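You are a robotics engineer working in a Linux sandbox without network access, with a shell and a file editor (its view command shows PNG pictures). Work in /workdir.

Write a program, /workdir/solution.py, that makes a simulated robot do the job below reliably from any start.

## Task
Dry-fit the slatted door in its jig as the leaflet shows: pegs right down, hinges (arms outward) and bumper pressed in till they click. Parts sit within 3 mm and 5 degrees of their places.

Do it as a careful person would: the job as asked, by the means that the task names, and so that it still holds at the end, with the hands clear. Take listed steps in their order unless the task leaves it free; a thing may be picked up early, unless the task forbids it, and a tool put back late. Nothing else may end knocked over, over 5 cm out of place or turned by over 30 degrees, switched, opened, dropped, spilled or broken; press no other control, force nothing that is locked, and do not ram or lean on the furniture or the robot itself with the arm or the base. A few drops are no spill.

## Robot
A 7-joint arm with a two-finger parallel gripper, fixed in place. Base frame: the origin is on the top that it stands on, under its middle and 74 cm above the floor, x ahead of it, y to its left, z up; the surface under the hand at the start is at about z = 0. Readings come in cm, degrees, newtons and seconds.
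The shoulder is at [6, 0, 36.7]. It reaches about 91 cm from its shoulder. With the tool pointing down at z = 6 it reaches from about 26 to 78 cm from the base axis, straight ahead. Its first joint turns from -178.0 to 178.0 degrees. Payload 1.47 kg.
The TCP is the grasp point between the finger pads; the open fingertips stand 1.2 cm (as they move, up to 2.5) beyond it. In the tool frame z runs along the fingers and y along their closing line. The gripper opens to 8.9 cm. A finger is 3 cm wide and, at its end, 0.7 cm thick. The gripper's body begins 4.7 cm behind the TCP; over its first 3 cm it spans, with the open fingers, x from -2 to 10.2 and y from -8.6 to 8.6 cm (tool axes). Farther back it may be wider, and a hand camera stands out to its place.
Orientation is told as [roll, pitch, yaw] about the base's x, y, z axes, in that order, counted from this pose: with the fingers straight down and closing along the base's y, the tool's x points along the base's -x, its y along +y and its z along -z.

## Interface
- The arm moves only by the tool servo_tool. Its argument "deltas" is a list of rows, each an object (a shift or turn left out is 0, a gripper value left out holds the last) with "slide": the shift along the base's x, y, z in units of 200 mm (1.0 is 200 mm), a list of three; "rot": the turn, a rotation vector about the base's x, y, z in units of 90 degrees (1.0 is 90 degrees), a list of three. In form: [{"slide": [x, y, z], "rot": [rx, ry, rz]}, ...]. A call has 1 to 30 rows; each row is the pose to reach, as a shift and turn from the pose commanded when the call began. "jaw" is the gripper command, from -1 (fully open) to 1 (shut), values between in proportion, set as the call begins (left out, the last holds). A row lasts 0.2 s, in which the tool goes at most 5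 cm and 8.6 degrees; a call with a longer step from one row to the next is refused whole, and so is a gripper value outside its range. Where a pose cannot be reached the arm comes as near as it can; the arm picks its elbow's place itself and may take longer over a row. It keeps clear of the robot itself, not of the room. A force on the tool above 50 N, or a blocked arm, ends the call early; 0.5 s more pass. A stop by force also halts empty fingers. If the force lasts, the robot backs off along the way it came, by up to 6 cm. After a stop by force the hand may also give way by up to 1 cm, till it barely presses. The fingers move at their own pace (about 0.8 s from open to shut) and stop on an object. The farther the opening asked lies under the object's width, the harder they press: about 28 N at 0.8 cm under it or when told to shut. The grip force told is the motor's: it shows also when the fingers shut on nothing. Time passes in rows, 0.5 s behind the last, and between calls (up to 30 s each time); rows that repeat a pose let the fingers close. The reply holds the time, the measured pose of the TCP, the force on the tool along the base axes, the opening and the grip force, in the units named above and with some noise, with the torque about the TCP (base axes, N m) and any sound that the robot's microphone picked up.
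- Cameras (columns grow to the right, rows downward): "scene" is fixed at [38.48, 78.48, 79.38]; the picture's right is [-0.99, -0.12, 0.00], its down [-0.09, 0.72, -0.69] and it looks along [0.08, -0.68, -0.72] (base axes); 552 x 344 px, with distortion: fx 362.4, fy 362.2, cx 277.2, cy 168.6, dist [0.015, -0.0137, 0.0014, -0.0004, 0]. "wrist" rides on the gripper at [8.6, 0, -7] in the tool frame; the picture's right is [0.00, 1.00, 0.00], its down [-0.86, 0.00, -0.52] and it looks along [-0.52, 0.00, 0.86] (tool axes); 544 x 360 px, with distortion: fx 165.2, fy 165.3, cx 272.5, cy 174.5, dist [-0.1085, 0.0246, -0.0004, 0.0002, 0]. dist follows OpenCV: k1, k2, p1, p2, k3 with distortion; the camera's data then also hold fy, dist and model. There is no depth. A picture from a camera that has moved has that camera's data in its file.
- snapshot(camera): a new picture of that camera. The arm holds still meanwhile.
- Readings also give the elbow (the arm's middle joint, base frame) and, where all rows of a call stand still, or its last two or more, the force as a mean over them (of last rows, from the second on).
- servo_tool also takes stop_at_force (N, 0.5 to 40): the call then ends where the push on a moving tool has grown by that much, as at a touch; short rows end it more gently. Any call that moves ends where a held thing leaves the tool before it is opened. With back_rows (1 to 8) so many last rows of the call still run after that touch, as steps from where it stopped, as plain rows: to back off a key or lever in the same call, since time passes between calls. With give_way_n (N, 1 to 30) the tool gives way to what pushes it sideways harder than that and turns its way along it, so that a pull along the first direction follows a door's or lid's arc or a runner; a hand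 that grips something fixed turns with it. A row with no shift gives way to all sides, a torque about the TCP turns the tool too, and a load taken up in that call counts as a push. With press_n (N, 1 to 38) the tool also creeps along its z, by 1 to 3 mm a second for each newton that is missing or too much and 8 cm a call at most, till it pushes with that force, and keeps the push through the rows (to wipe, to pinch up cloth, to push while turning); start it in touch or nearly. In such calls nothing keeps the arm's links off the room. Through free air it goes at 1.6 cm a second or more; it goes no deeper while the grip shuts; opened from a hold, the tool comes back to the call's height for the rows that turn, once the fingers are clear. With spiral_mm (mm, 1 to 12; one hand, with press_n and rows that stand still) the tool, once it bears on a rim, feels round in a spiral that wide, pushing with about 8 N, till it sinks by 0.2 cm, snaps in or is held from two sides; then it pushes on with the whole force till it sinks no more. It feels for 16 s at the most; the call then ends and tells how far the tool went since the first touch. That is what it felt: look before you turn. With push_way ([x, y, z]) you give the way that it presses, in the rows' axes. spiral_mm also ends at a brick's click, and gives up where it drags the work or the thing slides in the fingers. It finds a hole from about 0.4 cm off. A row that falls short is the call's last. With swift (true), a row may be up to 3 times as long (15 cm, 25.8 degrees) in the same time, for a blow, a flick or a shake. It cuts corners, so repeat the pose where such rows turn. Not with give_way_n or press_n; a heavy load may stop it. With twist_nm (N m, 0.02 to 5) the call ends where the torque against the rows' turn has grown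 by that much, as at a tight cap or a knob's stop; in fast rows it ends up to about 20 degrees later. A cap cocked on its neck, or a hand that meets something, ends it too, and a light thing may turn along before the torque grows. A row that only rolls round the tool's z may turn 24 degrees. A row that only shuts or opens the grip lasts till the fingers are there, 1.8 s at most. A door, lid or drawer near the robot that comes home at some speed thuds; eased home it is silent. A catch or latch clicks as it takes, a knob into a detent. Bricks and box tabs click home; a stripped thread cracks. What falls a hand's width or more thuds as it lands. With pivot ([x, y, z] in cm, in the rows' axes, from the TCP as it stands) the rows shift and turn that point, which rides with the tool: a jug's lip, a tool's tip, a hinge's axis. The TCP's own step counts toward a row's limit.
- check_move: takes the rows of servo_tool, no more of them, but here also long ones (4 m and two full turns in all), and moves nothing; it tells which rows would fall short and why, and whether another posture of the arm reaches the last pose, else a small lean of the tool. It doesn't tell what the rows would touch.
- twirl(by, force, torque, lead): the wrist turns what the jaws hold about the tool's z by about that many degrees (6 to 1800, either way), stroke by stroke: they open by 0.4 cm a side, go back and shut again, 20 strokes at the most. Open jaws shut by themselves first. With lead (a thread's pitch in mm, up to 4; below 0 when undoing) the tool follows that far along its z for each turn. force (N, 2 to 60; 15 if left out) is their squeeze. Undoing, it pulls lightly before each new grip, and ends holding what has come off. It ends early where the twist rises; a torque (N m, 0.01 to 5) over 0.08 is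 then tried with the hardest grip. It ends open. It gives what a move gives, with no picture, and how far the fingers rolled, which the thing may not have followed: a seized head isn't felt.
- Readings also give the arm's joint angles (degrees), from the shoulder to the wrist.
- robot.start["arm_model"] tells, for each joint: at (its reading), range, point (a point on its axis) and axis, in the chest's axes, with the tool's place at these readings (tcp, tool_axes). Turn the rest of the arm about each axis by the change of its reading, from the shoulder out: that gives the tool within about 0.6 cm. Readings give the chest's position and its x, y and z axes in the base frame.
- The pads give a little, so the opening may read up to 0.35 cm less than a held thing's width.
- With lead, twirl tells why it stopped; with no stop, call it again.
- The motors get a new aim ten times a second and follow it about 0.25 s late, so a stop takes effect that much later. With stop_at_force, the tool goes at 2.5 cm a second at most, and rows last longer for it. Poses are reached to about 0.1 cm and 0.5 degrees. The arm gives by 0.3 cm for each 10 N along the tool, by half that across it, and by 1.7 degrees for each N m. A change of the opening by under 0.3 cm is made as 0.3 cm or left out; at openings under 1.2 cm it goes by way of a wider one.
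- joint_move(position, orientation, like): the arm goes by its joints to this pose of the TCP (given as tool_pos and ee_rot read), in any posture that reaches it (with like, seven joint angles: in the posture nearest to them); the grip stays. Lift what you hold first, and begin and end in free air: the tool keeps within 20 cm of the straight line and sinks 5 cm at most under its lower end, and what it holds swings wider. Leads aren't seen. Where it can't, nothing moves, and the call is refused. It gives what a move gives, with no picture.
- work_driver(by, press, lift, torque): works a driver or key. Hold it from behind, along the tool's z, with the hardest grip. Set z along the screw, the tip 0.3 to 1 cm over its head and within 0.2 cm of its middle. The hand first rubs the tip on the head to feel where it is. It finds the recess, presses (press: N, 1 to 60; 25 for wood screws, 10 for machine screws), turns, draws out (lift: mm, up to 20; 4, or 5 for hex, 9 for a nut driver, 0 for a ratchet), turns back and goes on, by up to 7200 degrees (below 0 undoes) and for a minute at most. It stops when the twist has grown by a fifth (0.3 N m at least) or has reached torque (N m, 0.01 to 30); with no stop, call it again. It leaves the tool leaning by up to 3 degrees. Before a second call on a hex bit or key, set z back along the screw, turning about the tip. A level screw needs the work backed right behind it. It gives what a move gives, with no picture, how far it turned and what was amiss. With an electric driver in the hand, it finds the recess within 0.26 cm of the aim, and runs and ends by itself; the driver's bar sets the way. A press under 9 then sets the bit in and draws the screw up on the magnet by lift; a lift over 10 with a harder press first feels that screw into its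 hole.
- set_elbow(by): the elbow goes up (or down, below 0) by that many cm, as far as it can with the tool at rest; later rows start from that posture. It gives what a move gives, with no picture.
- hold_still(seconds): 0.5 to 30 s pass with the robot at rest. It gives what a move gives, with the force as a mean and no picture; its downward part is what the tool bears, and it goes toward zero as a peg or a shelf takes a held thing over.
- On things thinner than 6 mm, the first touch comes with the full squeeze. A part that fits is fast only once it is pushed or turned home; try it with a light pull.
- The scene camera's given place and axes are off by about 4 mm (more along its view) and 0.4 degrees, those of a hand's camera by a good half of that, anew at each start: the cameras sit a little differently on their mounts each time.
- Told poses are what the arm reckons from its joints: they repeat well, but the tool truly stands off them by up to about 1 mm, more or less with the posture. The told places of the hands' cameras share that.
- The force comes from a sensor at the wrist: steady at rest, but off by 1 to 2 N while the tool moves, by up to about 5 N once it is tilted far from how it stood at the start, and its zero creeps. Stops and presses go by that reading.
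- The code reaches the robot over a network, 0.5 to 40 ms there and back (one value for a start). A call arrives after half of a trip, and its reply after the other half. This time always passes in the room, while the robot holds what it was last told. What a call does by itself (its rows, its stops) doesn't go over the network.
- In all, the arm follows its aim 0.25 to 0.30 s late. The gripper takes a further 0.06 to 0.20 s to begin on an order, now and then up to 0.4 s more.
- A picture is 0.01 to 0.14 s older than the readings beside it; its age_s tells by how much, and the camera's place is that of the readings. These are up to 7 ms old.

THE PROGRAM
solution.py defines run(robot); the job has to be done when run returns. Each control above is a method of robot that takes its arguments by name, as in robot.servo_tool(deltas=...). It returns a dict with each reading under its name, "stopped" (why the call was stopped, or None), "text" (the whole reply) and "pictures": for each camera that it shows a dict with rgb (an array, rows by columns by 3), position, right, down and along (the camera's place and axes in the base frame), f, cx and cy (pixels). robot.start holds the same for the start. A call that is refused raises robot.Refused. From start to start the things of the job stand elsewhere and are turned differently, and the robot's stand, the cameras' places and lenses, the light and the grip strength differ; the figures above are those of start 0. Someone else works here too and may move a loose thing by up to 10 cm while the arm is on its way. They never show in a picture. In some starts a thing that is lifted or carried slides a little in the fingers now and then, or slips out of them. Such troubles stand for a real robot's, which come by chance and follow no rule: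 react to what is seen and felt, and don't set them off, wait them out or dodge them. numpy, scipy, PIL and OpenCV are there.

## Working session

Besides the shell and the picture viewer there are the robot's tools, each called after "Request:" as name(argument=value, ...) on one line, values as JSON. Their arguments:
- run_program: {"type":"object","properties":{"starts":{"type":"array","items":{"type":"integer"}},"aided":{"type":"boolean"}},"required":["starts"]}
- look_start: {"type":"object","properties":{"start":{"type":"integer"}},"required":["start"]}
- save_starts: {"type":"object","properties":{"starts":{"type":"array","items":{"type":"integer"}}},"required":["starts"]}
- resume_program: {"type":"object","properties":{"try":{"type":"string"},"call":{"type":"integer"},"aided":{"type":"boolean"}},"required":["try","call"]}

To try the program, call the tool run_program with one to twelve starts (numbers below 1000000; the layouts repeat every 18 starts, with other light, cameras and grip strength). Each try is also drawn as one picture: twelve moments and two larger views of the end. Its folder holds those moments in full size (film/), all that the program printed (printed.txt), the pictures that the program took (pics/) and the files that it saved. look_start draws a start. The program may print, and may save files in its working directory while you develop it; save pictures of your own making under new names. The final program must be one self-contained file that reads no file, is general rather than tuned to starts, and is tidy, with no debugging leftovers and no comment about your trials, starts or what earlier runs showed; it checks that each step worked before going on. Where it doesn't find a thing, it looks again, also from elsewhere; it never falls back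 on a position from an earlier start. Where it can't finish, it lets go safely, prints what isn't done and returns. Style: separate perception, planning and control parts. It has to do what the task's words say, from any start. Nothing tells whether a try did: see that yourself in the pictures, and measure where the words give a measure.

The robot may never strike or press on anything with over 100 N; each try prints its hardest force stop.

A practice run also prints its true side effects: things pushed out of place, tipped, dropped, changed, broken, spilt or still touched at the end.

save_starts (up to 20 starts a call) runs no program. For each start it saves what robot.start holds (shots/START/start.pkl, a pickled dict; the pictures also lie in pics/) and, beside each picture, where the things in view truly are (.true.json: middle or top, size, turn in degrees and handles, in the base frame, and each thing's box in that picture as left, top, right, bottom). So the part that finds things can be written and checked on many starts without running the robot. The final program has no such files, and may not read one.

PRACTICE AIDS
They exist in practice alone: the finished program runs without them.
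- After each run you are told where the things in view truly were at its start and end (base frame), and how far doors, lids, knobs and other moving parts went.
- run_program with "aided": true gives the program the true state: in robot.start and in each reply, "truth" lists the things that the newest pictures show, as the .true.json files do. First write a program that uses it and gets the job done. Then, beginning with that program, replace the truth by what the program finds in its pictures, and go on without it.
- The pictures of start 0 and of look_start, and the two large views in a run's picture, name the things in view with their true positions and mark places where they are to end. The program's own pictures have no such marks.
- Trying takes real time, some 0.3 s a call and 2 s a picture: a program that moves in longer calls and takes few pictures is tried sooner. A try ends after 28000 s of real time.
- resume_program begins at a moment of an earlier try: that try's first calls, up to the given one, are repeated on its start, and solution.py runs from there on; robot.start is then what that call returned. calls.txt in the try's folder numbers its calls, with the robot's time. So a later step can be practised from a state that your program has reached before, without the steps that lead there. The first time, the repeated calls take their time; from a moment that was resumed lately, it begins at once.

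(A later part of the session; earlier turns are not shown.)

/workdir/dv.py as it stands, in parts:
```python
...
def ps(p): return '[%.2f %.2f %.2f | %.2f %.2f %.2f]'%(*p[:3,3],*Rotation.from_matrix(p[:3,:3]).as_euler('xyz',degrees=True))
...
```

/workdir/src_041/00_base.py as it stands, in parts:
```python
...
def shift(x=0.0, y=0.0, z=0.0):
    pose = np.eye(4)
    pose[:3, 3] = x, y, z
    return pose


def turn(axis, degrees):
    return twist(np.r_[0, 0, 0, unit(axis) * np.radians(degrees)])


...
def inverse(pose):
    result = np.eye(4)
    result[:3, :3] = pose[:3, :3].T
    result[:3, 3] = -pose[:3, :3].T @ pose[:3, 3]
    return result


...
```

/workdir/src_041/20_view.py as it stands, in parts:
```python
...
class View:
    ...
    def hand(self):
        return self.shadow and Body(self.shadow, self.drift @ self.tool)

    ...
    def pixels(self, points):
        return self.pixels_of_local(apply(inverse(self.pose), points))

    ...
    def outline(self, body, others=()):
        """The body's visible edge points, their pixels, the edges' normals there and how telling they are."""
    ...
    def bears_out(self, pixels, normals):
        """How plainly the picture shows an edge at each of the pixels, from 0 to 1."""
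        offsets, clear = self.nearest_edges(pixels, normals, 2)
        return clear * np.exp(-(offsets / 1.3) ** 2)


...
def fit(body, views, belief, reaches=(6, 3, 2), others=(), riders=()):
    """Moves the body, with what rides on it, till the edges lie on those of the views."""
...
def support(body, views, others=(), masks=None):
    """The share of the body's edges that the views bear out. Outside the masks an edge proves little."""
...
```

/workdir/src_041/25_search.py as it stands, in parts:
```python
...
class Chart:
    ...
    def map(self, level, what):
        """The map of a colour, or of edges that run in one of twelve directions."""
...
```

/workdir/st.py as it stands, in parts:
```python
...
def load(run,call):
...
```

```bash
cd /workdir && sed -n 240,365p src/30_bench.py; cat st.py; cat src/25_search.py | sed -n 1,183p
```

```text
            part.pose = before
        return part.pose is not before

    def jig_support(self, views):
        """How well the views bear out the jig together with the door in it."""
        bodies = [self.jig, *self.door]
        weights = [sum(len(view.outline(body, self.bodies)[0]) for view in views) + 1e-3 for body in bodies]
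        return np.average([support(body, views, self.bodies) for body in bodies], weights=weights)

    def follow_jig(self, views):
        """Sets the jig, and the parts in it, to where the views show it."""
        def put(pose):
            carry([self.jig, *(part for part in self.parts if part.seat)], pose)

        def settle(pose):
            put(pose)
            fit(self.jig, views, spread(1.5, 1e-4, 1e-4, 4), (5, 3, 2), self.bodies,
                [part for part in self.parts if part.seat])
            return self.jig_support(views), self.jig.pose

        before = self.jig.pose
        trials = [settle(before)]
        if trials[0][0] < 0.42:
            jig = find_fixture(JIG, views, before, (-12, 12, -12, 12), np.arange(-30, 31, 2))
            trials += [settle(jig.pose)] if jig else []
        _, pose = max(trials, key=lambda trial: trial[0])
        log('review', [round(float(t[0]), 2) for t in trials], ps(inverse(self.origin) @ pose), '%.2f' % JIG.apart(pose, before))  #dev
        put(pose if JIG.apart(pose, before) > 0.18 else before)
        for view in views:
            register(view, self.landmarks, self.bodies)
        for part in self.door:
            fit(part, views, spread(0.03, 0.01, 0.02, 0.2), (3, 2), self.bodies)
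        for seat in self.seats:
            if seat.part and seat.kind.is_small:
                seat.part.pose = seat.pose(self.jig)
        self.jig_in_doubt = False

    def candidates(self, kind, views, limits, count, close=False, leaning=False):
        """The likeliest parts of a kind in a stretch, besides the known ones; best first.
        Close up they may be several poses of one thing."""
        def apart(pose, other):
            if close:
                return shape.apart(pose, other) > min(2.5, 0.5 * shape.radius)
            return np.linalg.norm(apply(pose, shape.middle) - apply(other, shape.middle)) > min(3, shape.radius)

        shape = kind.shape
        chart = Chart(views, self.masks(views), self.jig.pose, limits, 0.1 + 0.6 * shape.step, shape.radius)
        spins = np.arange(0, 180 if len(shape.twins) > 1 else 360, kind.spin)
        found = []
        rests, overhang = (kind.leanings, 0.75) if leaning else (kind.rests, 0.3)
        for _, pose in chart.search(shape, rests, spins, count, apart, self.ground, overhang):
            part = Part(kind, pose)
            fit(part, views, spread(1, 0.5, 10, 10), (4, 3, 2), self.bodies)
            if self.rests_soundly(part):
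                part.score, part.is_vague = self.rate(part, views, chart.masks), kind.is_small and not close
                found.append(part)
        return sorted(found, key=lambda part: -part.score)

    def polish(self, part, views):
        """Fits a part afresh from poses around its own, for as long as that improves it."""
        about, masks = shift(*part.shape.middle), self.masks(views)
        if part.shape.is_round:
            nudges = [turn(axis, angle) for axis in (X, Y) for angle in either_way(20, 90)]
            nudges += [turn(X, 180), shift(z=0.3), shift(z=-0.3)]
        else:
            nudges = [turn(axis, angle) for axis, size in ((X, 8), (Y, 8), (Z, 12), (Z, 24)) for angle in (size, -size)]
        nudges = [about @ nudge @ inverse(about) for nudge in nudges]
        for _ in range(4):
            trials = [Part(part.kind, part.pose @ nudge) for nudge in [UPRIGHT, *nudges]]
            for trial in trials:
                fit(trial, views, spread(1, 1, 20, 20), (6, 4, 3, 2), self.bodies)
                trial.score = self.rate(trial, views, masks) * self.rests_soundly(trial)
            best = max(trials, key=lambda trial: trial.score)
            if best.score < part.score + 0.01:
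                return
            part.pose, part.score = best.pose, best.score

    def in_sockets(self, kind, views):
        """The parts of a kind that the views show standing in their sockets."""
        found = []
        for socket in self.sockets(kind):
            part = Part(kind, socket)
            if all(np.linalg.norm(other.middle - part.middle) > 1 for other in self.parts):
                fit(part, views, spread(0.08, 0.02, 0.03, 5), (3, 2), self.bodies)
                part.score = self.rate(part, views)
                found.append(part)
        return found

    def best_near(self, kind, views, point, reach):
        """The likeliest poses of a part of the kind that close views show around a point; best first.
        A small part that does not show in any of its rests may lean on something."""
        found = [part for part in self.in_sockets(kind, views) if np.linalg.norm(part.middle - point) < reach]
        limits, close = self.around(point, reach), reach < 6
        for leaning in (False, True) if kind.is_small and reach < 5 else (False,):
            more = self.candidates(kind, views, limits, 16 if kind.is_small else 6, close, leaning)
            found += more
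            if all(part.score < 1.6 * kind.trust for part in found):
                for part in more[:3]:
                    self.polish(part, views)
            if any(part.score > 1.2 * kind.trust for part in found):
                break
        return sorted(found, key=lambda part: -part.score)

    def adopt(self, found, views, share=1.0):
        """Takes in, while any are missing, the found parts that score this share of their trust."""
        new = []
        for part in found:
            alone = all(other.distance(apply(part.pose, part.shape.cloud)).min() > -0.25
                        and np.linalg.norm(other.middle - part.middle) > 0.8 for other in self.parts if not other.seat)
            if self.missing(part.kind) and part.score > share * part.kind.trust and alone:
                self.level(part, views)
                self.parts.append(part)
                new.append(part)
        return new

    def adopt_neighbours(self, part, views):
        """Takes in the missing small parts that close views of a part show beside it."""
        for kind in KINDS:
            if kind.is_small and self.missing(kind):
                self.adopt(self.best_near(kind, views, part.middle, 5.9)[:1], views, 1.15)


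from dv import *
def log(*a): print(*a)
def brief(bench, parts): return ' '.join('%.2f(%.1f,%.1f,%.1f T%.0f)' % (c.score, *apply(inverse(bench.jig.pose), c.middle), lean(c.pose[:3, 2])) for c in parts)
def picmap(run):
    calls=[l.split() for l in open(run+'/calls.txt')]
    snaps=[int(c[0]) for c in calls if len(c)>3 and c[3]=='snapshot']
    files=sorted((f for f in glob.glob(run+'/pics/*.png') if not os.path.basename(f).startswith('000')),key=lambda f:int(os.path.basename(f).split('_')[0]))
    return dict(zip(snaps[-len(files):],files))
def load(run,call):
    run=glob.glob('/workdir/runs/%s*'%run)[0]; pm=picmap(run)
    s=pickle.load(open(run+'/s%04d.pkl'%call,'rb'))
    m=Mount(); m.pose,m.grey=s['mount'],s['grey']
    b=Bench(); b.jig=Body(JIG,s['jig']); b.origin=s['jig']; b.boards=[Body(SLAT_BOARD if k else FRAME_BOARD,p) for k,p in s['boards']]
    K={k.name:k for k in KINDS}
    for n,p,seat,lev in s['parts']:
        q=Part(K[n],p); q.is_level=lev; b.parts.append(q)
        if seat is not None: q.seat=b.seats[seat]; q.seat.part=q
    focus=[next((q for q in b.parts if np.allclose(q.pose,p)),None) or Part(K[n],p) for n,p in s['focus']]
    V=[]
    for v in s['views']:
        off=next(k for k in (0,sum(1 for l in open(run+'/log.txt') if 'no swing' in l and int(l.split()[0])<=v['call'])) if all(u['call']-k in pm for u in s['views']))
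        w=View(loadpic(pm[v['call']-off]),m,v['tool'],v['opening']); w.drift=v['drift']; V.append(w)
    return b,V,focus
def rel(b,p): return ps(inverse(b.jig.pose)@(p.pose if hasattr(p,'pose') else p))
# ======================================================================================
# Perception: searching a stretch of the bench for a shape
# ======================================================================================

UPRIGHT = np.eye(4)
FLAT = spread(1.5, 0.02, 0.03, 4)

# Log ratios red/green and blue/green against neutral grey, and their tolerance.
COLOURS = {"grey": (-0.01, 0.0, 0.07), "fibre": (0.17, -0.24, 0.09), "red": (0.62, -0.07, 0.25),
           "oak": (0.17, -0.28, 0.11), "walnut": (0.27, -0.19, 0.1), "green": (-0.14, -0.09, 0.07),
           "beech": (0.37, -0.52, 0.15), "steel": (0.04, -0.06, 0.11), "black": (0.01, -0.02, 0.15)}


def tint(rgb):
    return np.log((rgb[..., ::2] + 4) / (rgb[..., 1:2] + 4))


def likeness(view, rgb, colour):
    """How well these pixels match a colour, from 0 to 1."""
    *wanted, tolerance = COLOURS[colour]
    match = np.exp(-0.5 * ((tint(rgb) - view.mount.grey - wanted) ** 2).sum(-1) / tolerance ** 2)
    if colour == "black":
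        match = match / (1 + (rgb.mean(-1) / max(70, 0.75 * view.brightness)) ** 6)
    return match


def colours_at(view, points):
    return cv2.remap(view.smooth, view.pixels(points)[None].astype(np.float32), None, cv2.INTER_LINEAR)[0]


def colour_match(body, views, others=()):
    """How well the body's faces show their colours in the views, from 0 to 1."""
    shares = []
    for colour, points in body.shape.paint:
        points, found = apply(body.pose, points), []
        for view in views:
            seen = view.sees(points, [other for other in others if other is not body])
            if seen.any():
                found.append(likeness(view, colours_at(view, points[seen]), colour))
        if found:
            shares.append(np.concatenate(found).mean())
    return float(np.mean(shares)) if shares else 0.0


def stands_out(body, views, others=()):
    """How well colour alone tells the pixels inside a round body's outline from those around it, from 0 to 1."""
    shares, middle = [], apply(body.pose, body.shape.middle)
    for view in views:
        inside, window = np.zeros((2, *view.rgb.shape[:2]), np.uint8)
        for cylinder in body.shape.rounds:
            points = apply(body.pose, Solid(rounds=[cylinder]).skin(0.2))
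            points = points[view.sees(points + 0.1 * unit(view.eye - points), others)]
            if len(points):
                hull = cv2.convexHull(np.round(16 * view.pixels(points)).astype(np.int32))
                cv2.fillConvexPoly(inside, hull, 1, shift=4)
        size = 1.3 * body.shape.radius * view.focal[0] / np.linalg.norm(middle - view.eye)
        cv2.circle(window, np.round(view.pixels(middle)).astype(int).tolist(), int(size), 1, -1)
        window = window * view.clear() > 0
        rgb, labels = view.smooth[window], inside[window].astype(float)
        if 20 < labels.sum() < len(labels) - 20:
            looks = np.c_[np.log(rgb.mean(1) + 8), 3 * tint(rgb)]
            guesses = labels[cKDTree(looks).query(looks, 16)[1][:, 1:]].mean(1)
            shares.append(1 - np.mean((guesses - labels) ** 2) / labels.var())
    return max(0.0, float(np.mean(shares))) if shares else 0.0


def bare_table(spots):
    return np.zeros(spots.shape[:-1])


class Chart:
    """What the views show of a level stretch of the bench besides the known things, as maps at any height."""

    def __init__(self, views, masks, origin, limits, cell, margin):
        self.views, self.masks, self.origin, self.cell = views, masks, origin, cell
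        self.border = int(margin / cell) + 2
        self.xs, self.ys = (np.arange(a - self.border * cell, b + self.border * cell, cell)
                            for a, b in np.reshape(limits, (2, 2)))
        self.layer = max(0.4, 1.5 * cell)
        self._flat, self._maps = {}, {}

    def _flattened(self, level):
        if level not in self._flat:
            grid = apply(self.origin, np.stack(np.broadcast_arrays(self.xs, self.ys[:, None], level * self.layer), -1))
            self._flat[level] = []
            for view, mask in zip(self.views, self.masks):
                pixels = view.pixels(grid).astype(np.float32)
                clear = cv2.remap(mask, pixels, None, cv2.INTER_NEAREST) > 0
                rates = [np.linalg.norm(np.gradient(pixels, axis=k), axis=-1) for k in (0, 1)]
                rate = np.sqrt(rates[0] * rates[1]) + 1e-6
                if clear.any():
                    blur = max(0.1, 0.4 * float(np.percentile(rate[clear], 70)) - 0.4)
                    rgb = cv2.remap(cv2.GaussianBlur(view.smooth, (0, 0), blur), pixels, None, cv2.INTER_LINEAR,
                                    borderMode=cv2.BORDER_REPLICATE)
                    self._flat[level].append((view, rgb, np.minimum(rate, 1), clear * rate))
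        return self._flat[level]

    def _blend(self, level, measure):
        """The views' mean, which counts for less where only one of them shows the place."""
        flat = self._flattened(level)
        weights = [weight for *_, weight in flat] + [np.full((len(self.ys), len(self.xs)), 1e-3)]
        total = np.sum(weights, axis=0) + 0.6 * np.max(weights, axis=0)
        return sum(measure(view, rgb, rate) * weight for view, rgb, rate, weight in flat) / total

    @staticmethod
    def _edge_field(_, rgb, rate):
        dx, dy = (cv2.Sobel(rgb, -1, i, 1 - i, scale=1 / 8) for i in (1, 0))
        light = cv2.GaussianBlur(rgb.mean(2), (0, 0), 2) + 40
        field = ((dx + 1j * dy) ** 2).mean(2) / (light * rate) ** 2
        return field / (np.abs(field) + 0.03 ** 2)

    def map(self, level, what):
        """The map of a colour, or of edges that run in one of twelve directions."""
        if (level, what) not in self._maps:
            if what in COLOURS:
                values = self._blend(level, lambda view, rgb, rate: likeness(view, rgb, what))
            elif what == "edges":
                values = self._blend(level, self._edge_field)
            else:
                values = np.maximum(-(self.map(level, "edges") * np.exp(-2j * np.pi * what / 12)).real, 0)
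            self._maps[level, what] = values.astype(np.complex64 if what == "edges" else np.float32)
        return self._maps[level, what]

    def _mean_at(self, points, kinds, window):
        """For each place in the window, the mean of the maps at these points around it."""
        left, top, width, height = window
        spots = np.round(points / (self.cell, self.cell, self.layer)).astype(int) + (left, top, 0)
        spots = {(*spot, kind) for spot, kind in zip(spots.tolist(), kinds)}
        total = np.zeros((height, width), np.float32)
        for i, j, level, kind in spots:
            total += self.map(level, kind)[j:j + height, i:i + width]
        return total / max(len(spots), 1)

    def _floors(self, ground, slack):
        """The heights to lie on, each with its window and the places in it that are near that height."""
        inner = slice(self.border, -self.border)
        heights = ground(np.stack(np.meshgrid(self.xs[inner], self.ys[inner]), -1))
        for height in np.unique(heights):
            places = cv2.dilate((heights == height).astype(np.uint8), np.ones((2 * int(slack / self.cell) + 1,) * 2))
            left, top, across, down = cv2.boundingRect(places)
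            window = left + self.border, top + self.border, across, down
            yield height, window, places[top:top + down, left:left + across]

    def search(self, shape, rests, spins, count, apart, ground=bare_table, overhang=0.3):
        """The best poses of the shape, lying on the ground in one of the rests, spun by one of the angles.
        Its middle may be off the ground that bears it by the share overhang of its radius."""
        found = []
        for (height, window, places), rest in itertools.product(self._floors(ground, overhang * shape.radius), rests):
            points, along, _, telling = shape.edges(apply(inverse(rest), (0, 0, 1e3)))
            along = along @ rest[:3, :3].T
            chosen = np.flatnonzero((np.abs(along[:, 2]) < 0.8) & (telling > 0))[::max(1, len(points) // 200)]
            points, headings = points[chosen], heading(along[chosen].T)
            group = lengthwise(headings, 1)
            for spin in spins[:1] if shape.is_round and abs(rest[2, 2]) > 0.9 else spins:
                pose = turn(Z, spin) @ raised(rest, height)
                ways = np.round((headings + spin) / 15).astype(int) % 12
                edges = [self._mean_at(apply(pose, points[some]), ways[some].tolist(), window)
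                         for some in (group, ~group)]
                colours = [self._mean_at(apply(pose, spots), itertools.repeat(colour), window)
                           for colour, spots in shape.paint]
                score = balanced(*edges) * (0.1 + np.mean(colours, axis=0)) * places
                peaks = np.argwhere((score == cv2.dilate(score, np.ones((7, 7), np.uint8))) & (score > 0.02))
                for j, i in peaks[np.argsort(-score[tuple(peaks.T)])[:count]]:
                    place = shift(self.xs[i + window[0]], self.ys[j + window[1]])
                    found.append((score[j, i], self.origin @ place @ pose))
        best = []
        for score, pose in sorted(found, key=lambda entry: -entry[0])[:200 * count]:
            if len(best) < count and all(apart(pose, other) for _, other in best):
                best.append((score, pose))
        return best


def find_fixture(shape, views, origin, limits, spins, cell=0.25, others=()):
    """The likeliest pose of a flat shape that stands on the table, as a body; None if there is no sign of it.
    The others may hide some of it."""
    chart = Chart(views, [view.clear(others) for view in views], origin, limits, cell, shape.radius)
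    found = chart.search(shape, [UPRIGHT], spins, 8 if others else 4, lambda a, b: shape.apart(a, b) > 3 * cell)
    bodies = [Body(shape, pose) for _, pose in found]
    for body in bodies:
        fit(body, views, FLAT, (5, 3, 2), others)
    return max(bodies, key=lambda body: support(body, views, others) * colour_match(body, views, others), default=None)
```

```bash
cd /workdir && python3 - <<'EOF'
import cv2,numpy as np
d='runs/042_start177/'
a=[cv2.imread(d+n) for n in ('s0372_held.jpg','s0381_check.jpg','s0592_check.jpg')]
b=cv2.imread(d+'s0595_check.jpg')[:,1088:]
print([x.shape for x in a])
im=np.vstack([np.hstack(a[:2]),np.hstack([a[2],b])])
cv2.imwrite('v/a.png',cv2.resize(im,None,fx=.75,fy=.75,interpolation=cv2.INTER_AREA))
EOF
cat src/20_view.py
```

```text
[(720, 1088, 3), (720, 1088, 3), (720, 1088, 3)]
# ======================================================================================
# Perception: pictures, and fitting shapes to their edges
# ======================================================================================

class Mount:
    """How a camera truly sits, relative to its told pose, and the tint in which it shows grey."""

    def __init__(self):
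        self.pose, self.grey = np.eye(4), np.array([0.02, -0.06])


def camera_pose(picture):
    return frame(picture["right"], picture["along"], picture["position"])


def hand_shadow(opening):
    """A solid that covers the hand as its own camera sees it."""
    tip, half = finger_reach(opening), opening / 2
    boxes = [(-4, 3.9, -9, 9, -14, -5.4)]
    for side in (-1, 1):
        boxes += [(-1.65, 1.65, side * (half - 0.08), side * (half + 0.85), tip - 4.5, tip + 0.15),
                  (-1.2, 1.2, side * half, side * (half + 1.45), tip - 4.5, tip - 0.6),
                  (-2, 2, side * min(half - 0.1, 1.5), side * (half + 2.2), -9, tip - 4.6),
                  (-2, 2, side * (half - 0.1), side * (half + 2.2), -9, tip - 3.5),
                  (-2, 2, side * half, side * 9, -9, tip - 4.6)]
    return Solid(boxes)


class View:
    """A picture with its camera. tool and opening are given for the camera on the hand.
    drift takes the poses that the arm reckoned for this picture to where they truly were."""

    def __init__(self, picture, mount, tool=None, opening=None):
        self.rgb, self.mount, self.tool, self.drift = picture["rgb"], mount, tool, np.eye(4)
        self.told = camera_pose(picture)
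        self.focal = np.array([picture["f"], picture.get("fy", picture["f"])])
        self.centre = np.array([picture["cx"], picture["cy"]])
        self.lens = np.array(picture.get("dist", np.zeros(5)), float)
        self.smooth = cv2.GaussianBlur(self.rgb.astype(np.float32), (0, 0), 0.7)
        self.slopes = [cv2.Sobel(self.smooth, -1, i, 1 - i, scale=1 / 8) for i in (1, 0)]
        self.light = cv2.GaussianBlur(self.smooth.mean(2), (0, 0), 2.5) + 40
        self.brightness = float(np.median(self.rgb[::4, ::4]))
        self.shadow = None if tool is None else hand_shadow(opening)

    @property
    def hand(self):
        return self.shadow and Body(self.shadow, self.drift @ self.tool)

    @property
    def pose(self):
        return self.drift @ self.told @ self.mount.pose

    @property
    def eye(self):
        return self.pose[:3, 3]

    def pixels_of_local(self, local):
        depth = np.maximum(local[..., 2], 1e-3)
        x, y = local[..., 0] / depth, local[..., 1] / depth
        k1, k2, p1, p2, k3 = self.lens
        r2 = np.minimum(x * x + y * y, 50)
        gain = 1 + r2 * (k1 + r2 * (k2 + r2 * k3))
        bent = np.stack([x * gain + 2 * p1 * x * y + p2 * (r2 + 2 * x * x),
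                         y * gain + p1 * (r2 + 2 * y * y) + 2 * p2 * x * y], -1)
        return bent * self.focal + self.centre

    def pixels(self, points):
        return self.pixels_of_local(apply(inverse(self.pose), points))

    def inside(self, pixels, margin=4):
        return ((pixels > margin) & (pixels < np.array(self.rgb.shape[1::-1]) - 1 - margin)).all(-1)

    def clear(self, parts=(), fixtures=()):
        """The mask of the pixels that show neither the hand, nor the parts, nor the fixtures' edges."""
        mask = np.zeros(self.rgb.shape[:2], np.uint8)
        mask[2:-2, 2:-2] = 1
        clouds = [apply(self.hand.pose, box_points(box, 1.5)) for box in self.shadow.boxes] if self.hand else []
        for part in parts:
            points = apply(part.pose, part.shape.points + 0.1 * part.shape.out)
            rank = np.argsort(part.shape.points[:, np.argmax(part.shape.high - part.shape.low)])
            clouds += [points[rank[int(a * len(rank)):int((a + 0.4) * len(rank))]] for a in (0, 0.2, 0.4, 0.6)]
        for cloud in clouds:
            local = apply(inverse(self.pose), cloud)
            pixels = self.pixels_of_local(local[local[:, 2] > 0.4 * np.linalg.norm(local, axis=1)])
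            if len(pixels):
                cv2.fillConvexPoly(mask, cv2.convexHull(np.round(pixels).astype(np.int32)), 0)
        for fixture in fixtures:
            points, pixels, normals, _ = self.outline(fixture)
            length = 0.6 * fixture.shape.step * self.focal[0] / np.linalg.norm(points - self.eye, axis=1)
            runs = normals[:, ::-1] * (1, -1) * length[:, None]
            cv2.polylines(mask, np.round(np.stack([pixels - runs, pixels + runs], 1)).astype(np.int32), False, 0, 3)
        return mask

    def sees(self, points, others=()):
        """Whether the points are in the picture and behind neither the hand nor the others."""
        seen = self.inside(self.pixels(points))
        for body in ([self.hand] if self.hand else []) + list(others):
            if seen.any():
                seen[seen] = ~body.hides(points[seen], self.eye)
        return seen

    def outline(self, body, others=()):
        """The body's visible edge points, their pixels, the edges' normals there and how telling they are."""
        points, along, out, telling = body.shape.edges(apply(inverse(body.pose), self.eye))
        axes = body.pose[:3, :3].T
        points, along, out = apply(body.pose, points), along @ axes, out @ axes
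        seen = self.sees(points + 0.06 * out, [other for other in others if other is not body])
        points, along, telling = points[seen], along[seen], telling[seen]
        pixels = self.pixels(points)
        run = self.pixels(points + 0.01 * along) - pixels
        across = np.linalg.norm(run, axis=1) > 0.002 * self.focal[0] / np.linalg.norm(points - self.eye, axis=1)
        return points[across], pixels[across], unit(run[across, ::-1] * (1, -1)), telling[across]

    def contrast(self, pixels, normals, offsets):
        """The strength of edges across the normals, at these offsets from the pixels."""
        spots = (pixels[:, None] + offsets[:, None] * normals[:, None]).astype(np.float32)
        dx, dy = (cv2.remap(slope, spots, None, cv2.INTER_CUBIC) for slope in self.slopes)
        nx, ny = normals[:, 0, None, None], normals[:, 1, None, None]
        power = ((dx * nx + dy * ny) ** 2 - (dx * ny - dy * nx) ** 2).mean(-1)
        return np.sqrt(np.maximum(power, 0)) / cv2.remap(self.light, pixels[:, None].astype(np.float32), None,
                                                         cv2.INTER_LINEAR, borderMode=cv2.BORDER_REPLICATE)

    def nearest_edges(self, pixels, normals, reach):
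        """The offset to the likeliest edge along each normal, and how clear it is (0 to 1)."""
        offsets = np.arange(-reach - 1, reach + 1.01, 0.5)
        strength = self.contrast(pixels, normals, offsets)
        inner = strength[:, 2:-2]
        peaks = (inner >= strength[:, 1:-3]) & (inner > strength[:, 3:-1])
        clear = inner ** 2 / (inner ** 2 + 0.025 ** 2)
        best = (peaks * clear * np.sqrt(inner) * np.exp(-(offsets[2:-2] / reach) ** 2 * 1.5)).argmax(1)
        rows = np.arange(len(pixels))
        before, at, after = (strength[rows, best + k] for k in (0, 2, 4))
        fine = np.clip(0.5 * (before - after) / np.minimum(before - 2 * at + after, -1e-6), -0.5, 0.5)
        return offsets[best + 2] + fine, clear[rows, best] * peaks[rows, best]

    def bears_out(self, pixels, normals):
        """How plainly the picture shows an edge at each of the pixels, from 0 to 1."""
        offsets, clear = self.nearest_edges(pixels, normals, 2)
        return clear * np.exp(-(offsets / 1.3) ** 2)


def crowded(pixels, normals, span=3.5):
    """Marks edge points that have another edge running alongside, too close to tell apart."""
    marks = np.zeros(len(pixels), bool)
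    i, j = cKDTree(pixels).query_pairs(span + 1, output_type="ndarray").T
    across = np.abs(((pixels[i] - pixels[j]) * normals[i]).sum(1))
    close = (np.abs((normals[i] * normals[j]).sum(1)) > 0.97) & (across > 0.6) & (across < span)
    marks[i[close]] = marks[j[close]] = True
    return marks


def measure_edges(view, body, others, reach):
    """Pairs the body's edges with the picture's: points in the body's frame, normals, targets, weights."""
    points, pixels, normals, telling = view.outline(body, others)
    if len(points) < 3:
        return None
    offsets, weights = view.nearest_edges(pixels, normals, reach)
    weights = weights * np.where(crowded(pixels, normals), 0.15, 1.0) * (telling > 0)
    return apply(inverse(body.pose), points), normals, (pixels * normals).sum(1) + offsets, weights


def edge_errors(view, body, pairs, pivot=None):
    """The pairs' errors in pixels, with their derivatives by the body's and by the camera's steps."""
    points, normals, targets, _ = pairs
    points = apply(body.pose, points)
    local = apply(inverse(view.pose), points)
    at = (view.pixels_of_local(local + 1e-3 * np.r_[np.zeros((1, 3)), np.eye(3)][:, None]) * normals).sum(-1)
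    slope = (at[1:] - at[0]).T / 1e-3
    world = slope @ view.pose[:3, :3].T
    levers = points - (body.place if pivot is None else pivot)
    return targets - at[0], np.c_[world, np.cross(levers, world)], -np.c_[slope, np.cross(local, slope)]


def spread(across, up, tilt, spin):
    """The stiffness of a belief in a pose, from its deviations in cm and degrees."""
    return np.diag(1 / np.array([across, across, up, *np.radians([tilt, tilt, spin])]) ** 2)


def least_squares(terms, scale, stiffness, offset):
    """One robust step. terms are (errors, derivatives, weights); offset is the way gone from the belief."""
    normal, pull = stiffness.copy(), -stiffness @ offset
    for errors, rows, weights in terms:
        weights = weights / (1 + (errors / scale) ** 2) ** 2 * min(1.0, 1 / scale) * 0.5
        normal += rows.T @ (rows * weights[:, None])
        pull += rows.T @ (errors * weights)
    return np.linalg.solve(normal, pull)


def carry(bodies, pose):
    """Takes the first body to the pose, and the others along with it."""
    motion = pose @ inverse(bodies[0].pose)
    for rider in bodies[1:]:
        rider.pose = motion @ rider.pose
    bodies[0].pose = pose


def fit(body, views, belief, reaches=(6, 3, 2), others=(), riders=()):
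    """Moves the body, with what rides on it, till the edges lie on those of the views."""
    start, bodies = body.pose, [body, *riders]
    for reach in reaches:
        found = [(view, each, measure_edges(view, each, others, reach)) for view in views for each in bodies]
        for scale in (0.6 * reach, 0.4 * reach, 0.3 * reach):
            terms = [(*edge_errors(view, each, pairs, body.place)[:2], pairs[3])
                     for view, each, pairs in found if pairs]
            carry(bodies, moved(body.pose, least_squares(terms, scale, belief, difference(body.pose, start))))


def register(view, landmarks, others):
    """Sets the view's drift so that it shows the landmarks where they are known to be."""
    reckoned, offset = view.told @ view.mount.pose, np.zeros(6)
    for reach in (3, 2):
        found = [(body, measure_edges(view, body, others, reach)) for body in landmarks]
        for scale in (0.5 * reach, 0.3 * reach):
            terms = [(*edge_errors(view, body, pairs)[::2], pairs[3]) for body, pairs in found if pairs]
            offset += least_squares(terms, scale, spread(0.03, 0.03, 0.04, 0.04), offset)
            view.drift = reckoned @ twist(offset) @ inverse(reckoned)


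def calibrate(mount, bodies, sightings, scales):
    """Moves the mount, and bodies that stand on the table, to agree with the sightings: (view, body, pairs)."""
    starts = [frame(body.pose[:3, 0], Z, body.place * (1, 1, 0)) for body in bodies] + [np.eye(4)]
    stiffness = block_diag(*[spread(2, 0.04, 0.12, 3)] * len(bodies), spread(0.3, 0.3, 0.3, 0.3))
    for scale in scales:
        terms = []
        for view, body, pairs in sightings:
            if pairs:
                errors, by_body, by_mount = edge_errors(view, body, pairs)
                rows = np.zeros((len(errors), len(starts), 6))
                rows[:, bodies.index(body)], rows[:, -1] = by_body, by_mount
                terms.append((errors, rows.reshape(len(errors), -1), pairs[3]))
        offset = np.concatenate([difference(each.pose, start) for each, start in zip([*bodies, mount], starts)])
        *steps, mount_step = least_squares(terms, scale, stiffness, offset).reshape(-1, 6)
        for body, step in zip(bodies, steps):
            body.pose = moved(body.pose, step)
        mount.pose = mount.pose @ twist(mount_step)


def lengthwise(headings, weights):
    """Marks the edges that run about the commonest way."""
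    commonest = np.degrees(np.angle(np.sum(weights * np.exp(2j * np.radians(headings))))) / 2
    return np.abs(wrap(2 * (headings - commonest))) < 60


def balanced(along, across):
    """One score from those of a shape's lengthwise and other edges: mere parallel lines get little."""
    return along ** 0.6 * across ** 0.4


def support(body, views, others=(), masks=None):
    """The share of the body's edges that the views bear out. Outside the masks an edge proves little."""
    totals, counts = np.zeros(2), np.ones(2)
    for k, view in enumerate(views):
        _, pixels, normals, telling = view.outline(body, others)
        if len(pixels) >= 3:
            borne = view.bears_out(pixels, normals)
            if masks:
                columns, rows = np.round(pixels).astype(int).T
                borne = np.where(masks[k][rows, columns], borne, 0.5 * borne)
            along = lengthwise(heading(normals.T), telling)
            groups = np.array([along, ~along]) * telling
            totals, counts = totals + groups @ borne, counts + groups.sum(1)
    return balanced(*(totals / counts))


def shows_through(body, views, behind, others):
    """Of the edges of the things behind that the body would hide, the share that the views show all the same."""
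    shown = [np.zeros(5)]
    for view in views:
        own = view.outline(body)[1]
        for each in behind if len(own) else ():
            points, pixels, normals, telling = view.outline(each, others)
            hidden = body.hides(points, view.eye) & (telling > 0) & (cKDTree(own).query(pixels)[0] > 4)
            if hidden.sum() > 2:
                shown.append(view.bears_out(pixels[hidden], normals[hidden]))
    return np.concatenate(shown).mean()
```

View /workdir/v/a.png

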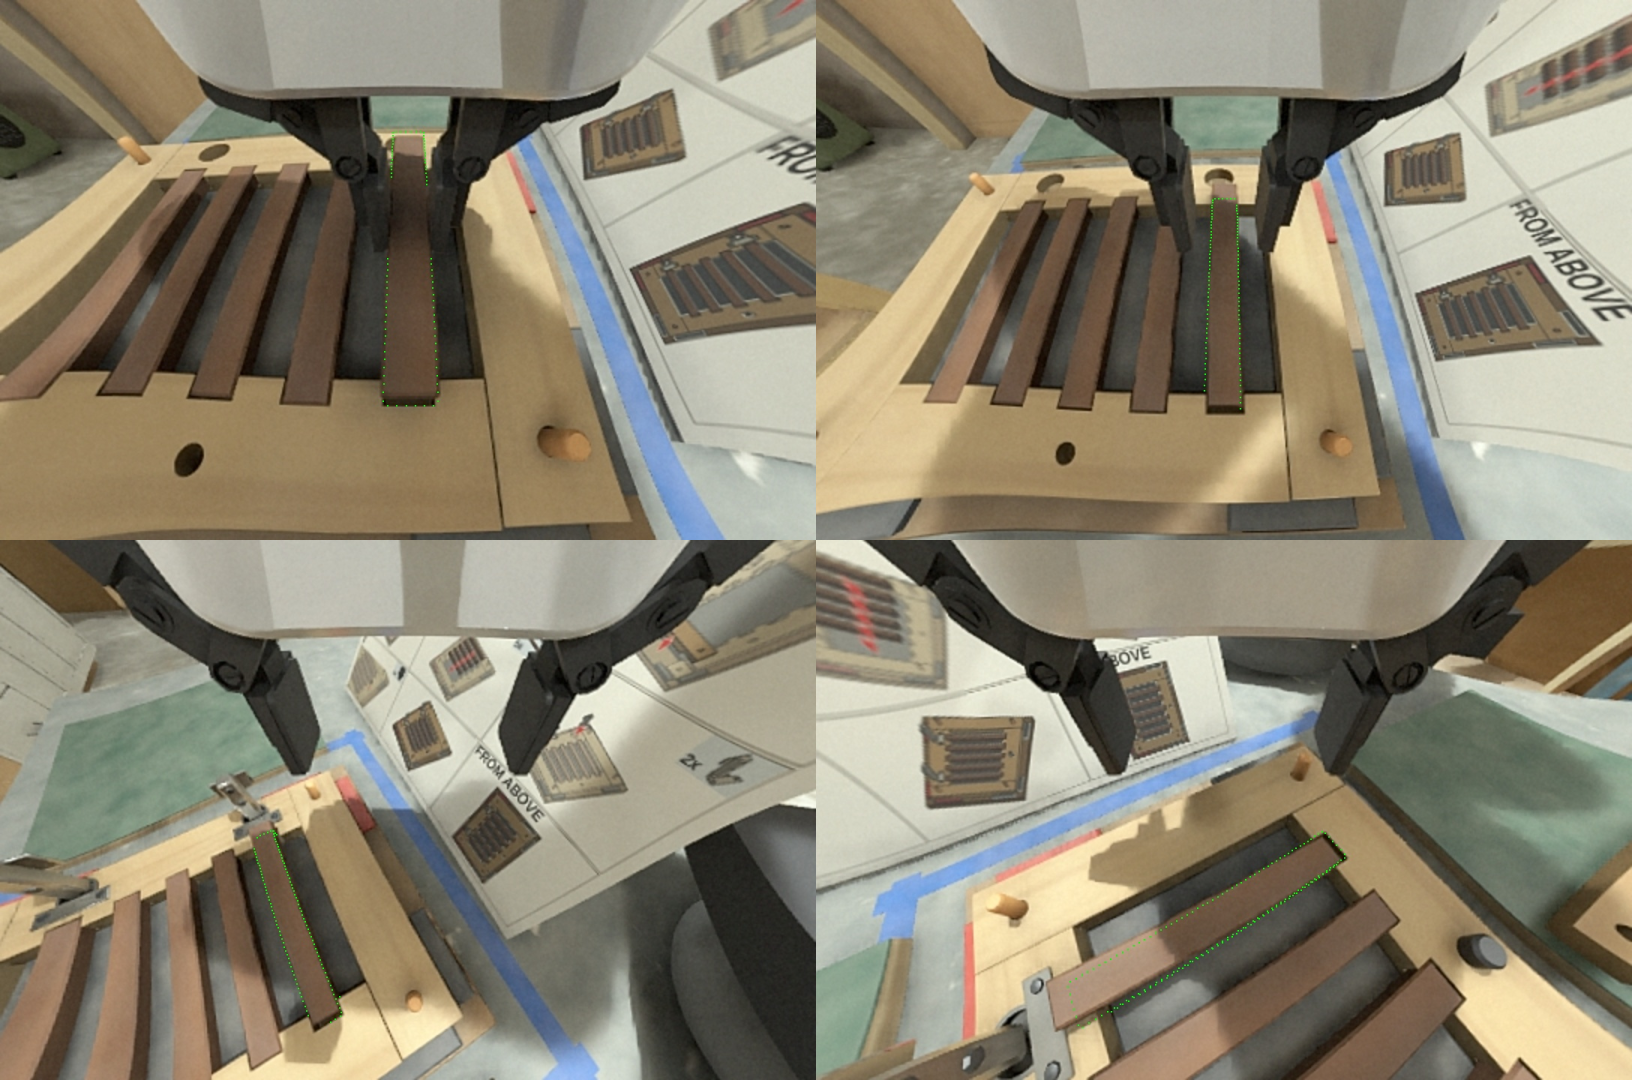

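```bash
cd /workdir && cat dv.py | head -30; cat > t95.py <<'EOF'
from st import *
b,V,F=load('042_start177',372); v=V[0]; p=F[0]; tool=v.hand.pose
slid=inverse(tool)@p.pose
d=shift(0.26,0,0.38)@Rotation.from_euler('xyz',[0,-5.2,-0.1],degrees=True).as_matrix().__array__().__class__ if 0 else None
D=shift(0.26,0,0.38)@turn(Y,-5.2)
h0=inverse(D)@slid
print(ps(h0),ps(slid))
axes=block_diag(tool[:3,:3],tool[:3,:3]); belief=axes@np.diag(1/np.array([0.08,0.05,0.05,*np.radians([0.4,1.0,0.4])])**2)@axes.T
ims=[]
for h,f in((h0,0),(h0,1),(slid,0)):
    p.pose=tool@h
    if f: fit(p,[v],belief,(6,3,2),b.bodies)
    print(ps(inverse(tool)@p.pose),support(p,[v],b.bodies))
    K=5; c=v.pixels(p.place); x0,y0=int(272-40),60
    im=cv2.resize((255*(v.rgb/255.)**.7).astype(np.uint8)[y0:300,x0:x0+80],None,fx=K,fy=K,interpolation=cv2.INTER_CUBIC)
    _,px,nr,t=v.outline(p,b.bodies); bo=v.bears_out(px,nr)
    for u,q in zip(((px-(x0,y0)+.5)*K-.5).round().astype(int),bo): cv2.circle(im,tuple(map(int,u)),1,(int(255*(1-q)),int(255*q),0),-1)
    ims.append(im[::-1,::-1,::-1])
cv2.imwrite('v/a.png',np.hstack(ims))
EOF
python3 t95.py; grep -h -A1 "slid?" runs/03[5-9]*/log.txt runs/04*/log.txt | grep -v "^--" | cut -c1-110 | paste - - | awk '{print}' | cut -c1-200 | head -70
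```

```text
import glob,json,os,pickle,time,sys
import dl
from dl import save,loadpic
_src=''.join(open(f).read() for f in sorted(glob.glob('/workdir/src/*.py')))
exec(compile(_src,'src','exec'))
_s,_c=np.sin(np.radians(31.1)),np.cos(np.radians(31.1))
CAM0=frame((0,1,0),(-_s,0,_c),(8.6,0,-7))
def mkview(f,mount,opening=8.9):
    p=loadpic(f)
    if 'scene' in f: return View(p,mount)
    told=frame(p['right'],p['along'],p['position'])
    return View(p,mount,told@inverse(CAM0),opening)
def flat(x,y,z,yaw): return shift(x,y,z)@turn(Z,yaw)
def draw(view,bodies,others=(),s=3,box=None,flip=True,gam=0.8,cols=None):
    im=cv2.resize((255*(view.rgb/255.)**gam).astype(np.uint8),None,fx=s,fy=s,interpolation=cv2.INTER_CUBIC)
    for k,b in enumerate(bodies):
        _,px,_n,_t=view.outline(b,list(bodies)+list(others))
        for u in ((px+.5)*s-.5).round().astype(int): im[u[1]:u[1]+2,u[0]:u[0]+2]=(cols[k] if cols else (0,255,0))
    if box is not None:
        c=view.pixels(np.array(box[0]))*s; h=int(box[1]*s)
        im=cv2.getRectSubPix(im,(2*h,2*h),tuple(np.clip(c,0,np.array(im.shape[1::-1])).round()))
    return im[::-1,::-1] if flip else im
def tile(ims,n):
    ims=list(ims)
    while len(ims)%n: ims.append(ims[0]*0)
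    return np.vstack([np.hstack(ims[i:i+n]) for i in range(0,len(ims),n)])
def ps(p): return '[%.2f %.2f %.2f | %.2f %.2f %.2f]'%(*p[:3,3],*Rotation.from_matrix(p[:3,:3]).as_euler('xyz',degrees=True))
def offs(items,sym=(1,),nmin=25):
    G={}
    for b,Vs,B in items:
[-0.01 -0.00 2.27 | -180.00 -0.03 179.86] [0.05 -0.00 2.64 | 179.99 5.17 179.86]
[-0.01 -0.00 2.27 | -180.00 -0.03 179.86] 0.4657327100217835
[0.00 0.02 2.28 | 179.99 -0.05 -179.99] 0.5065823160100271
[0.05 -0.00 2.64 | 179.99 5.17 179.86] 0.6805519281307243
429   slid? 0.42 0.63 [-0.01 -0.00 0.35 | -0.0 -0.3 0.0]	429 in hand 0.63 [-0.01 -0.00 0.35 | -0.0 -0.3 0.0] drift 0.07 0.02 jig 0.62
458   slid? 0.48 0.49 [0.20 0.01 0.37 | -0.0 -5.2 0.1]	458 in hand 0.48 [-0.00 0.01 0.01 | 0.0 0.1 0.0] drift 0.06 0.02 jig 0.69
506   slid? 0.43 0.51 [0.28 0.02 0.37 | -0.0 -5.5 0.2]	506 in hand 0.43 [0.00 0.01 0.01 | 0.0 0.2 0.1] drift 0.09 0.02 jig 0.57
742   slid? 0.14 0.49 [0.57 0.00 -0.01 | -0.0 -6.1 0.0]	742 in hand 0.49 [0.57 0.00 -0.01 | -0.0 -6.1 0.0] drift 0.02 0.01 jig 0.71
841   slid? 0.30 0.33 [0.20 0.01 0.01 | 0.0 -6.0 -0.0]	841 in hand 0.30 [-0.00 0.01 -0.00 | 0.0 0.0 -0.0] drift 0.04 0.02 jig 0.00
305   slid? 0.55 0.72 [0.65 0.04 0.02 | 0.0 -5.7 -0.1]	305 in hand 0.72 [0.65 0.04 0.02 | 0.0 -5.7 -0.1] drift 0.05 0.01 jig 0.61
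312   slid? 0.48 0.71 [0.27 -0.02 0.36 | -0.0 -5.7 0.1]	312 in hand 0.71 [0.27 -0.02 0.36 | -0.0 -5.7 0.1] drift 0.07 0.02 jig 0.65
319   slid? 0.16 0.74 [-0.18 -0.04 0.01 | -0.0 -5.8 0.1]	319 in hand 0.74 [-0.18 -0.04 0.01 | -0.0 -5.8 0.1] drift 0.06 0.02 jig 0.53
1967   slid? 0.26 0.35 [-0.67 0.02 0.34 | -0.0 6.0 0.0]	1967 in hand 0.35 [-0.67 0.02 0.34 | -0.0 6.0 0.0] drift 0.02 0.03 jig 0.19
301   slid? 0.52 0.66 [0.72 0.01 0.36 | 0.0 -6.5 0.1]	301 in hand 0.52 [0.05 0.00 0.01 | 0.0 -0.6 0.0] drift 0.05 0.01 jig 0.66
481   slid? 0.36 0.41 [-0.27 0.00 0.42 | -0.0 -0.5 0.0]	481 in hand 0.36 [0.08 -0.00 0.04 | 0.0 -0.4 -0.0] drift 0.00 0.00 jig 0.00
158   slid? 0.30 0.39 [-0.83 0.01 0.39 | -0.0 12.0 -0.0]	158 in hand 0.30 [-0.02 -0.00 -0.01 | 0.0 -0.0 0.0] drift 0.06 0.05 jig 0.68
214   slid? 0.25 0.48 [-0.86 0.01 0.38 | -0.0 12.0 -0.0]	214 in hand 0.48 [-0.86 0.01 0.38 | -0.0 12.0 -0.0] drift 0.10 0.05 jig 0.68
507   slid? 0.37 0.43 [0.47 -0.00 0.07 | -0.0 -12.1 0.0]	507 in hand 0.37 [0.01 -0.01 0.00 | -0.0 -0.0 0.0] drift 0.07 0.04 jig 0.00
156   slid? 0.44 0.54 [-0.59 -0.01 0.37 | 0.0 6.0 -0.0]	156 in hand 0.44 [-0.00 -0.00 -0.00 | 0.0 0.1 -0.0] drift 0.06 0.05 jig 0.65
332   slid? 0.19 0.70 [-0.04 0.01 0.37 | 0.0 -5.3 -0.1]	332 in hand 0.70 [-0.04 0.01 0.37 | 0.0 -5.3 -0.1] drift 0.09 0.03 jig 0.70
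360   slid? 0.50 0.67 [0.29 0.01 0.37 | 0.0 -5.3 0.0]	360 in hand 0.67 [0.29 0.01 0.37 | 0.0 -5.3 0.0] drift 0.10 0.05 jig 0.62
563   slid? 0.26 0.65 [-0.02 0.01 0.38 | -0.0 5.9 0.0]	563 in hand 0.65 [-0.02 0.01 0.38 | -0.0 5.9 0.0] drift 0.02 0.04 jig 0.45
269   slid? 0.52 0.65 [-0.61 0.01 0.36 | -0.0 6.1 0.0]	269 in hand 0.52 [0.00 0.00 0.00 | 0.0 0.1 -0.0] drift 0.06 0.04 jig 0.60
529   slid? 0.18 0.27 [0.01 0.00 0.39 | 0.0 -12.1 0.0]	529 in hand 0.18 [-0.02 -0.03 -0.01 | 0.0 0.1 -0.0] drift 0.09 0.02 jig 0.66
535   slid? 0.19 0.26 [0.04 -0.01 0.40 | -0.0 -12.2 0.0]	535 in hand 0.19 [-0.02 -0.02 -0.01 | -0.0 0.1 -0.0] drift 0.08 0.02 jig 0.66
540   slid? 0.12 0.29 [0.07 0.03 0.41 | 0.0 -12.5 -0.0]	540 in hand 0.12 [-0.03 -0.00 -0.01 | 0.0 0.1 -0.0] drift 0.08 0.02 jig 0.64
543   slid? 0.14 0.21 [0.04 -0.00 0.40 | -0.0 -12.1 0.0]	543 in hand 0.14 [-0.03 0.01 -0.00 | 0.0 0.1 -0.0] drift 0.04 0.06 jig 0.62
189   slid? 0.29 0.46 [0.05 0.00 0.06 | 0.0 -12.1 0.0]	189 in hand 0.46 [0.05 0.00 0.06 | 0.0 -12.1 0.0] drift 0.08 0.06 jig 0.65
230   slid? 0.21 0.49 [-0.59 0.00 0.02 | 0.0 5.9 0.0]	230 in hand 0.49 [-0.59 0.00 0.02 | 0.0 5.9 0.0] drift 0.07 0.05 jig 0.64
453   slid? 0.34 0.56 [-0.24 -0.00 0.33 | 0.0 -5.6 0.0]	453 in hand 0.56 [-0.24 -0.00 0.33 | 0.0 -5.6 0.0] drift 0.06 0.05 jig 0.58
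312   slid? 0.52 0.69 [0.29 0.02 0.38 | 0.0 -5.7 0.1]	312 in hand 0.69 [0.29 0.02 0.38 | 0.0 -5.7 0.1] drift 0.08 0.03 jig 0.55
175   slid? 0.14 0.26 [0.73 0.15 0.40 | 0.3 -11.9 -0.1]	175 in hand 0.14 [0.06 0.12 -0.04 | 0.3 -0.5 -0.2] drift 0.02 0.02 jig 0.53
206   slid? 0.18 0.64 [-0.17 0.01 0.02 | -0.0 -6.1 0.0]	206 in hand 0.64 [-0.17 0.01 0.02 | -0.0 -6.1 0.0] drift 0.09 0.06 jig 0.63
267   slid? 0.47 0.55 [0.61 0.00 0.37 | 0.0 -6.0 -0.0]	267 in hand 0.47 [-0.00 0.03 0.01 | 0.0 0.1 0.1] drift 0.10 0.03 jig 0.64
199   slid? 0.38 0.71 [0.17 -0.00 0.35 | 0.0 -6.1 -0.0]	199 in hand 0.71 [0.17 -0.00 0.35 | 0.0 -6.1 -0.0] drift 0.06 0.04 jig 0.72
169   slid? 0.35 0.70 [-0.00 0.05 0.44 | 0.0 0.8 0.1]	169 in hand 0.70 [-0.00 0.05 0.44 | 0.0 0.8 0.1] drift 0.08 0.04 jig 0.69
290   slid? 0.51 0.51 [-0.83 0.00 0.04 | -0.0 11.9 0.0]	290 in hand 0.51 [0.02 -0.00 0.01 | -0.0 -0.1 0.0] drift 0.02 0.01 jig 0.50
234   slid? 0.56 0.61 [-0.42 0.00 0.34 | 0.0 0.1 -0.0]	234 in hand 0.56 [-0.02 0.02 -0.01 | -0.0 0.0 0.0] drift 0.09 0.07 jig 0.66
211   slid? 0.25 0.36 [-0.60 0.00 0.36 | -0.0 6.0 0.0]	211 in hand 0.36 [-0.60 0.00 0.36 | -0.0 6.0 0.0] drift 0.06 0.04 jig 0.66
217   slid? 0.12 0.40 [-0.39 0.00 0.00 | -0.0 -0.0 0.0]	217 in hand 0.40 [-0.39 0.00 0.00 | -0.0 -0.0 0.0] drift 0.08 0.05 jig 0.66
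142   slid? 0.86 0.86 [-0.12 0.00 -0.08 | 0.0 2.8 -0.1]	142 in hand 0.86 [-0.12 0.00 -0.08 | 0.0 2.8 -0.1] drift 0.05 0.04 jig 0.59
465   slid? 0.00 0.62 [-0.05 -0.01 0.33 | -0.0 0.3 -0.0]	465 in hand 0.62 [-0.05 -0.01 0.33 | -0.0 0.3 -0.0] drift 0.02 0.02 jig 0.00
655   slid? 0.34 0.56 [-0.23 0.00 0.36 | -0.0 6.0 0.0]	655 in hand 0.56 [-0.23 0.00 0.36 | -0.0 6.0 0.0] drift 0.04 0.01 jig 0.71
108   slid? 0.58 0.90 [-0.06 0.06 0.30 | 0.0 1.9 -0.2]	108 in hand 0.90 [-0.06 0.06 0.30 | 0.0 1.9 -0.2] drift 0.03 0.03 jig 0.67
469   slid? 0.33 0.36 [0.09 0.01 0.29 | 0.0 -5.2 0.0]	469 in hand 0.33 [0.03 0.00 0.02 | 0.0 -0.3 0.0] drift 0.00 0.00 jig 0.00
74   slid? 0.41 0.80 [-0.03 0.04 0.42 | 0.0 -0.2 0.0]	74 in hand 0.80 [-0.03 0.04 0.42 | 0.0 -0.2 0.0] drift 0.02 0.02 jig 0.45
91   slid? 0.47 0.80 [-0.01 0.01 0.45 | -0.0 -0.2 0.1]	91 in hand 0.80 [-0.01 0.01 0.45 | -0.0 -0.2 0.1] drift 0.03 0.02 jig 0.64
227   slid? 0.49 0.68 [0.28 0.02 0.38 | -0.0 -5.1 0.1]	227 in hand 0.68 [0.28 0.02 0.38 | -0.0 -5.1 0.1] drift 0.06 0.03 jig 0.62
298   slid? 0.42 0.53 [-0.41 0.02 0.36 | 0.0 0.8 0.1]	298 in hand 0.42 [0.00 0.02 -0.00 | 0.0 -0.5 -0.0] drift 0.08 0.02 jig 0.57
304   slid? 0.51 0.67 [0.01 0.01 0.35 | 0.0 -0.2 0.2]	304 in hand 0.67 [0.01 0.01 0.35 | 0.0 -0.2 0.2] drift 0.10 0.02 jig 0.56
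111   slid? 0.88 0.88 [-0.08 -0.00 -0.03 | -0.0 2.3 -0.0]	111 in hand 0.88 [-0.08 -0.00 -0.03 | -0.0 2.3 -0.0] drift 0.05 0.02 jig 0.70
389   slid? 0.17 0.71 [-0.16 0.00 0.38 | 0.0 -5.5 -0.1]	389 in hand 0.71 [-0.16 0.00 0.38 | 0.0 -5.5 -0.1] drift 0.09 0.02 jig 0.67
372   slid? 0.51 0.68 [0.26 -0.00 0.38 | 0.0 -5.2 -0.1]	372 in hand 0.68 [0.26 -0.00 0.38 | 0.0 -5.2 -0.1] drift 0.08 0.04 jig 0.58
```

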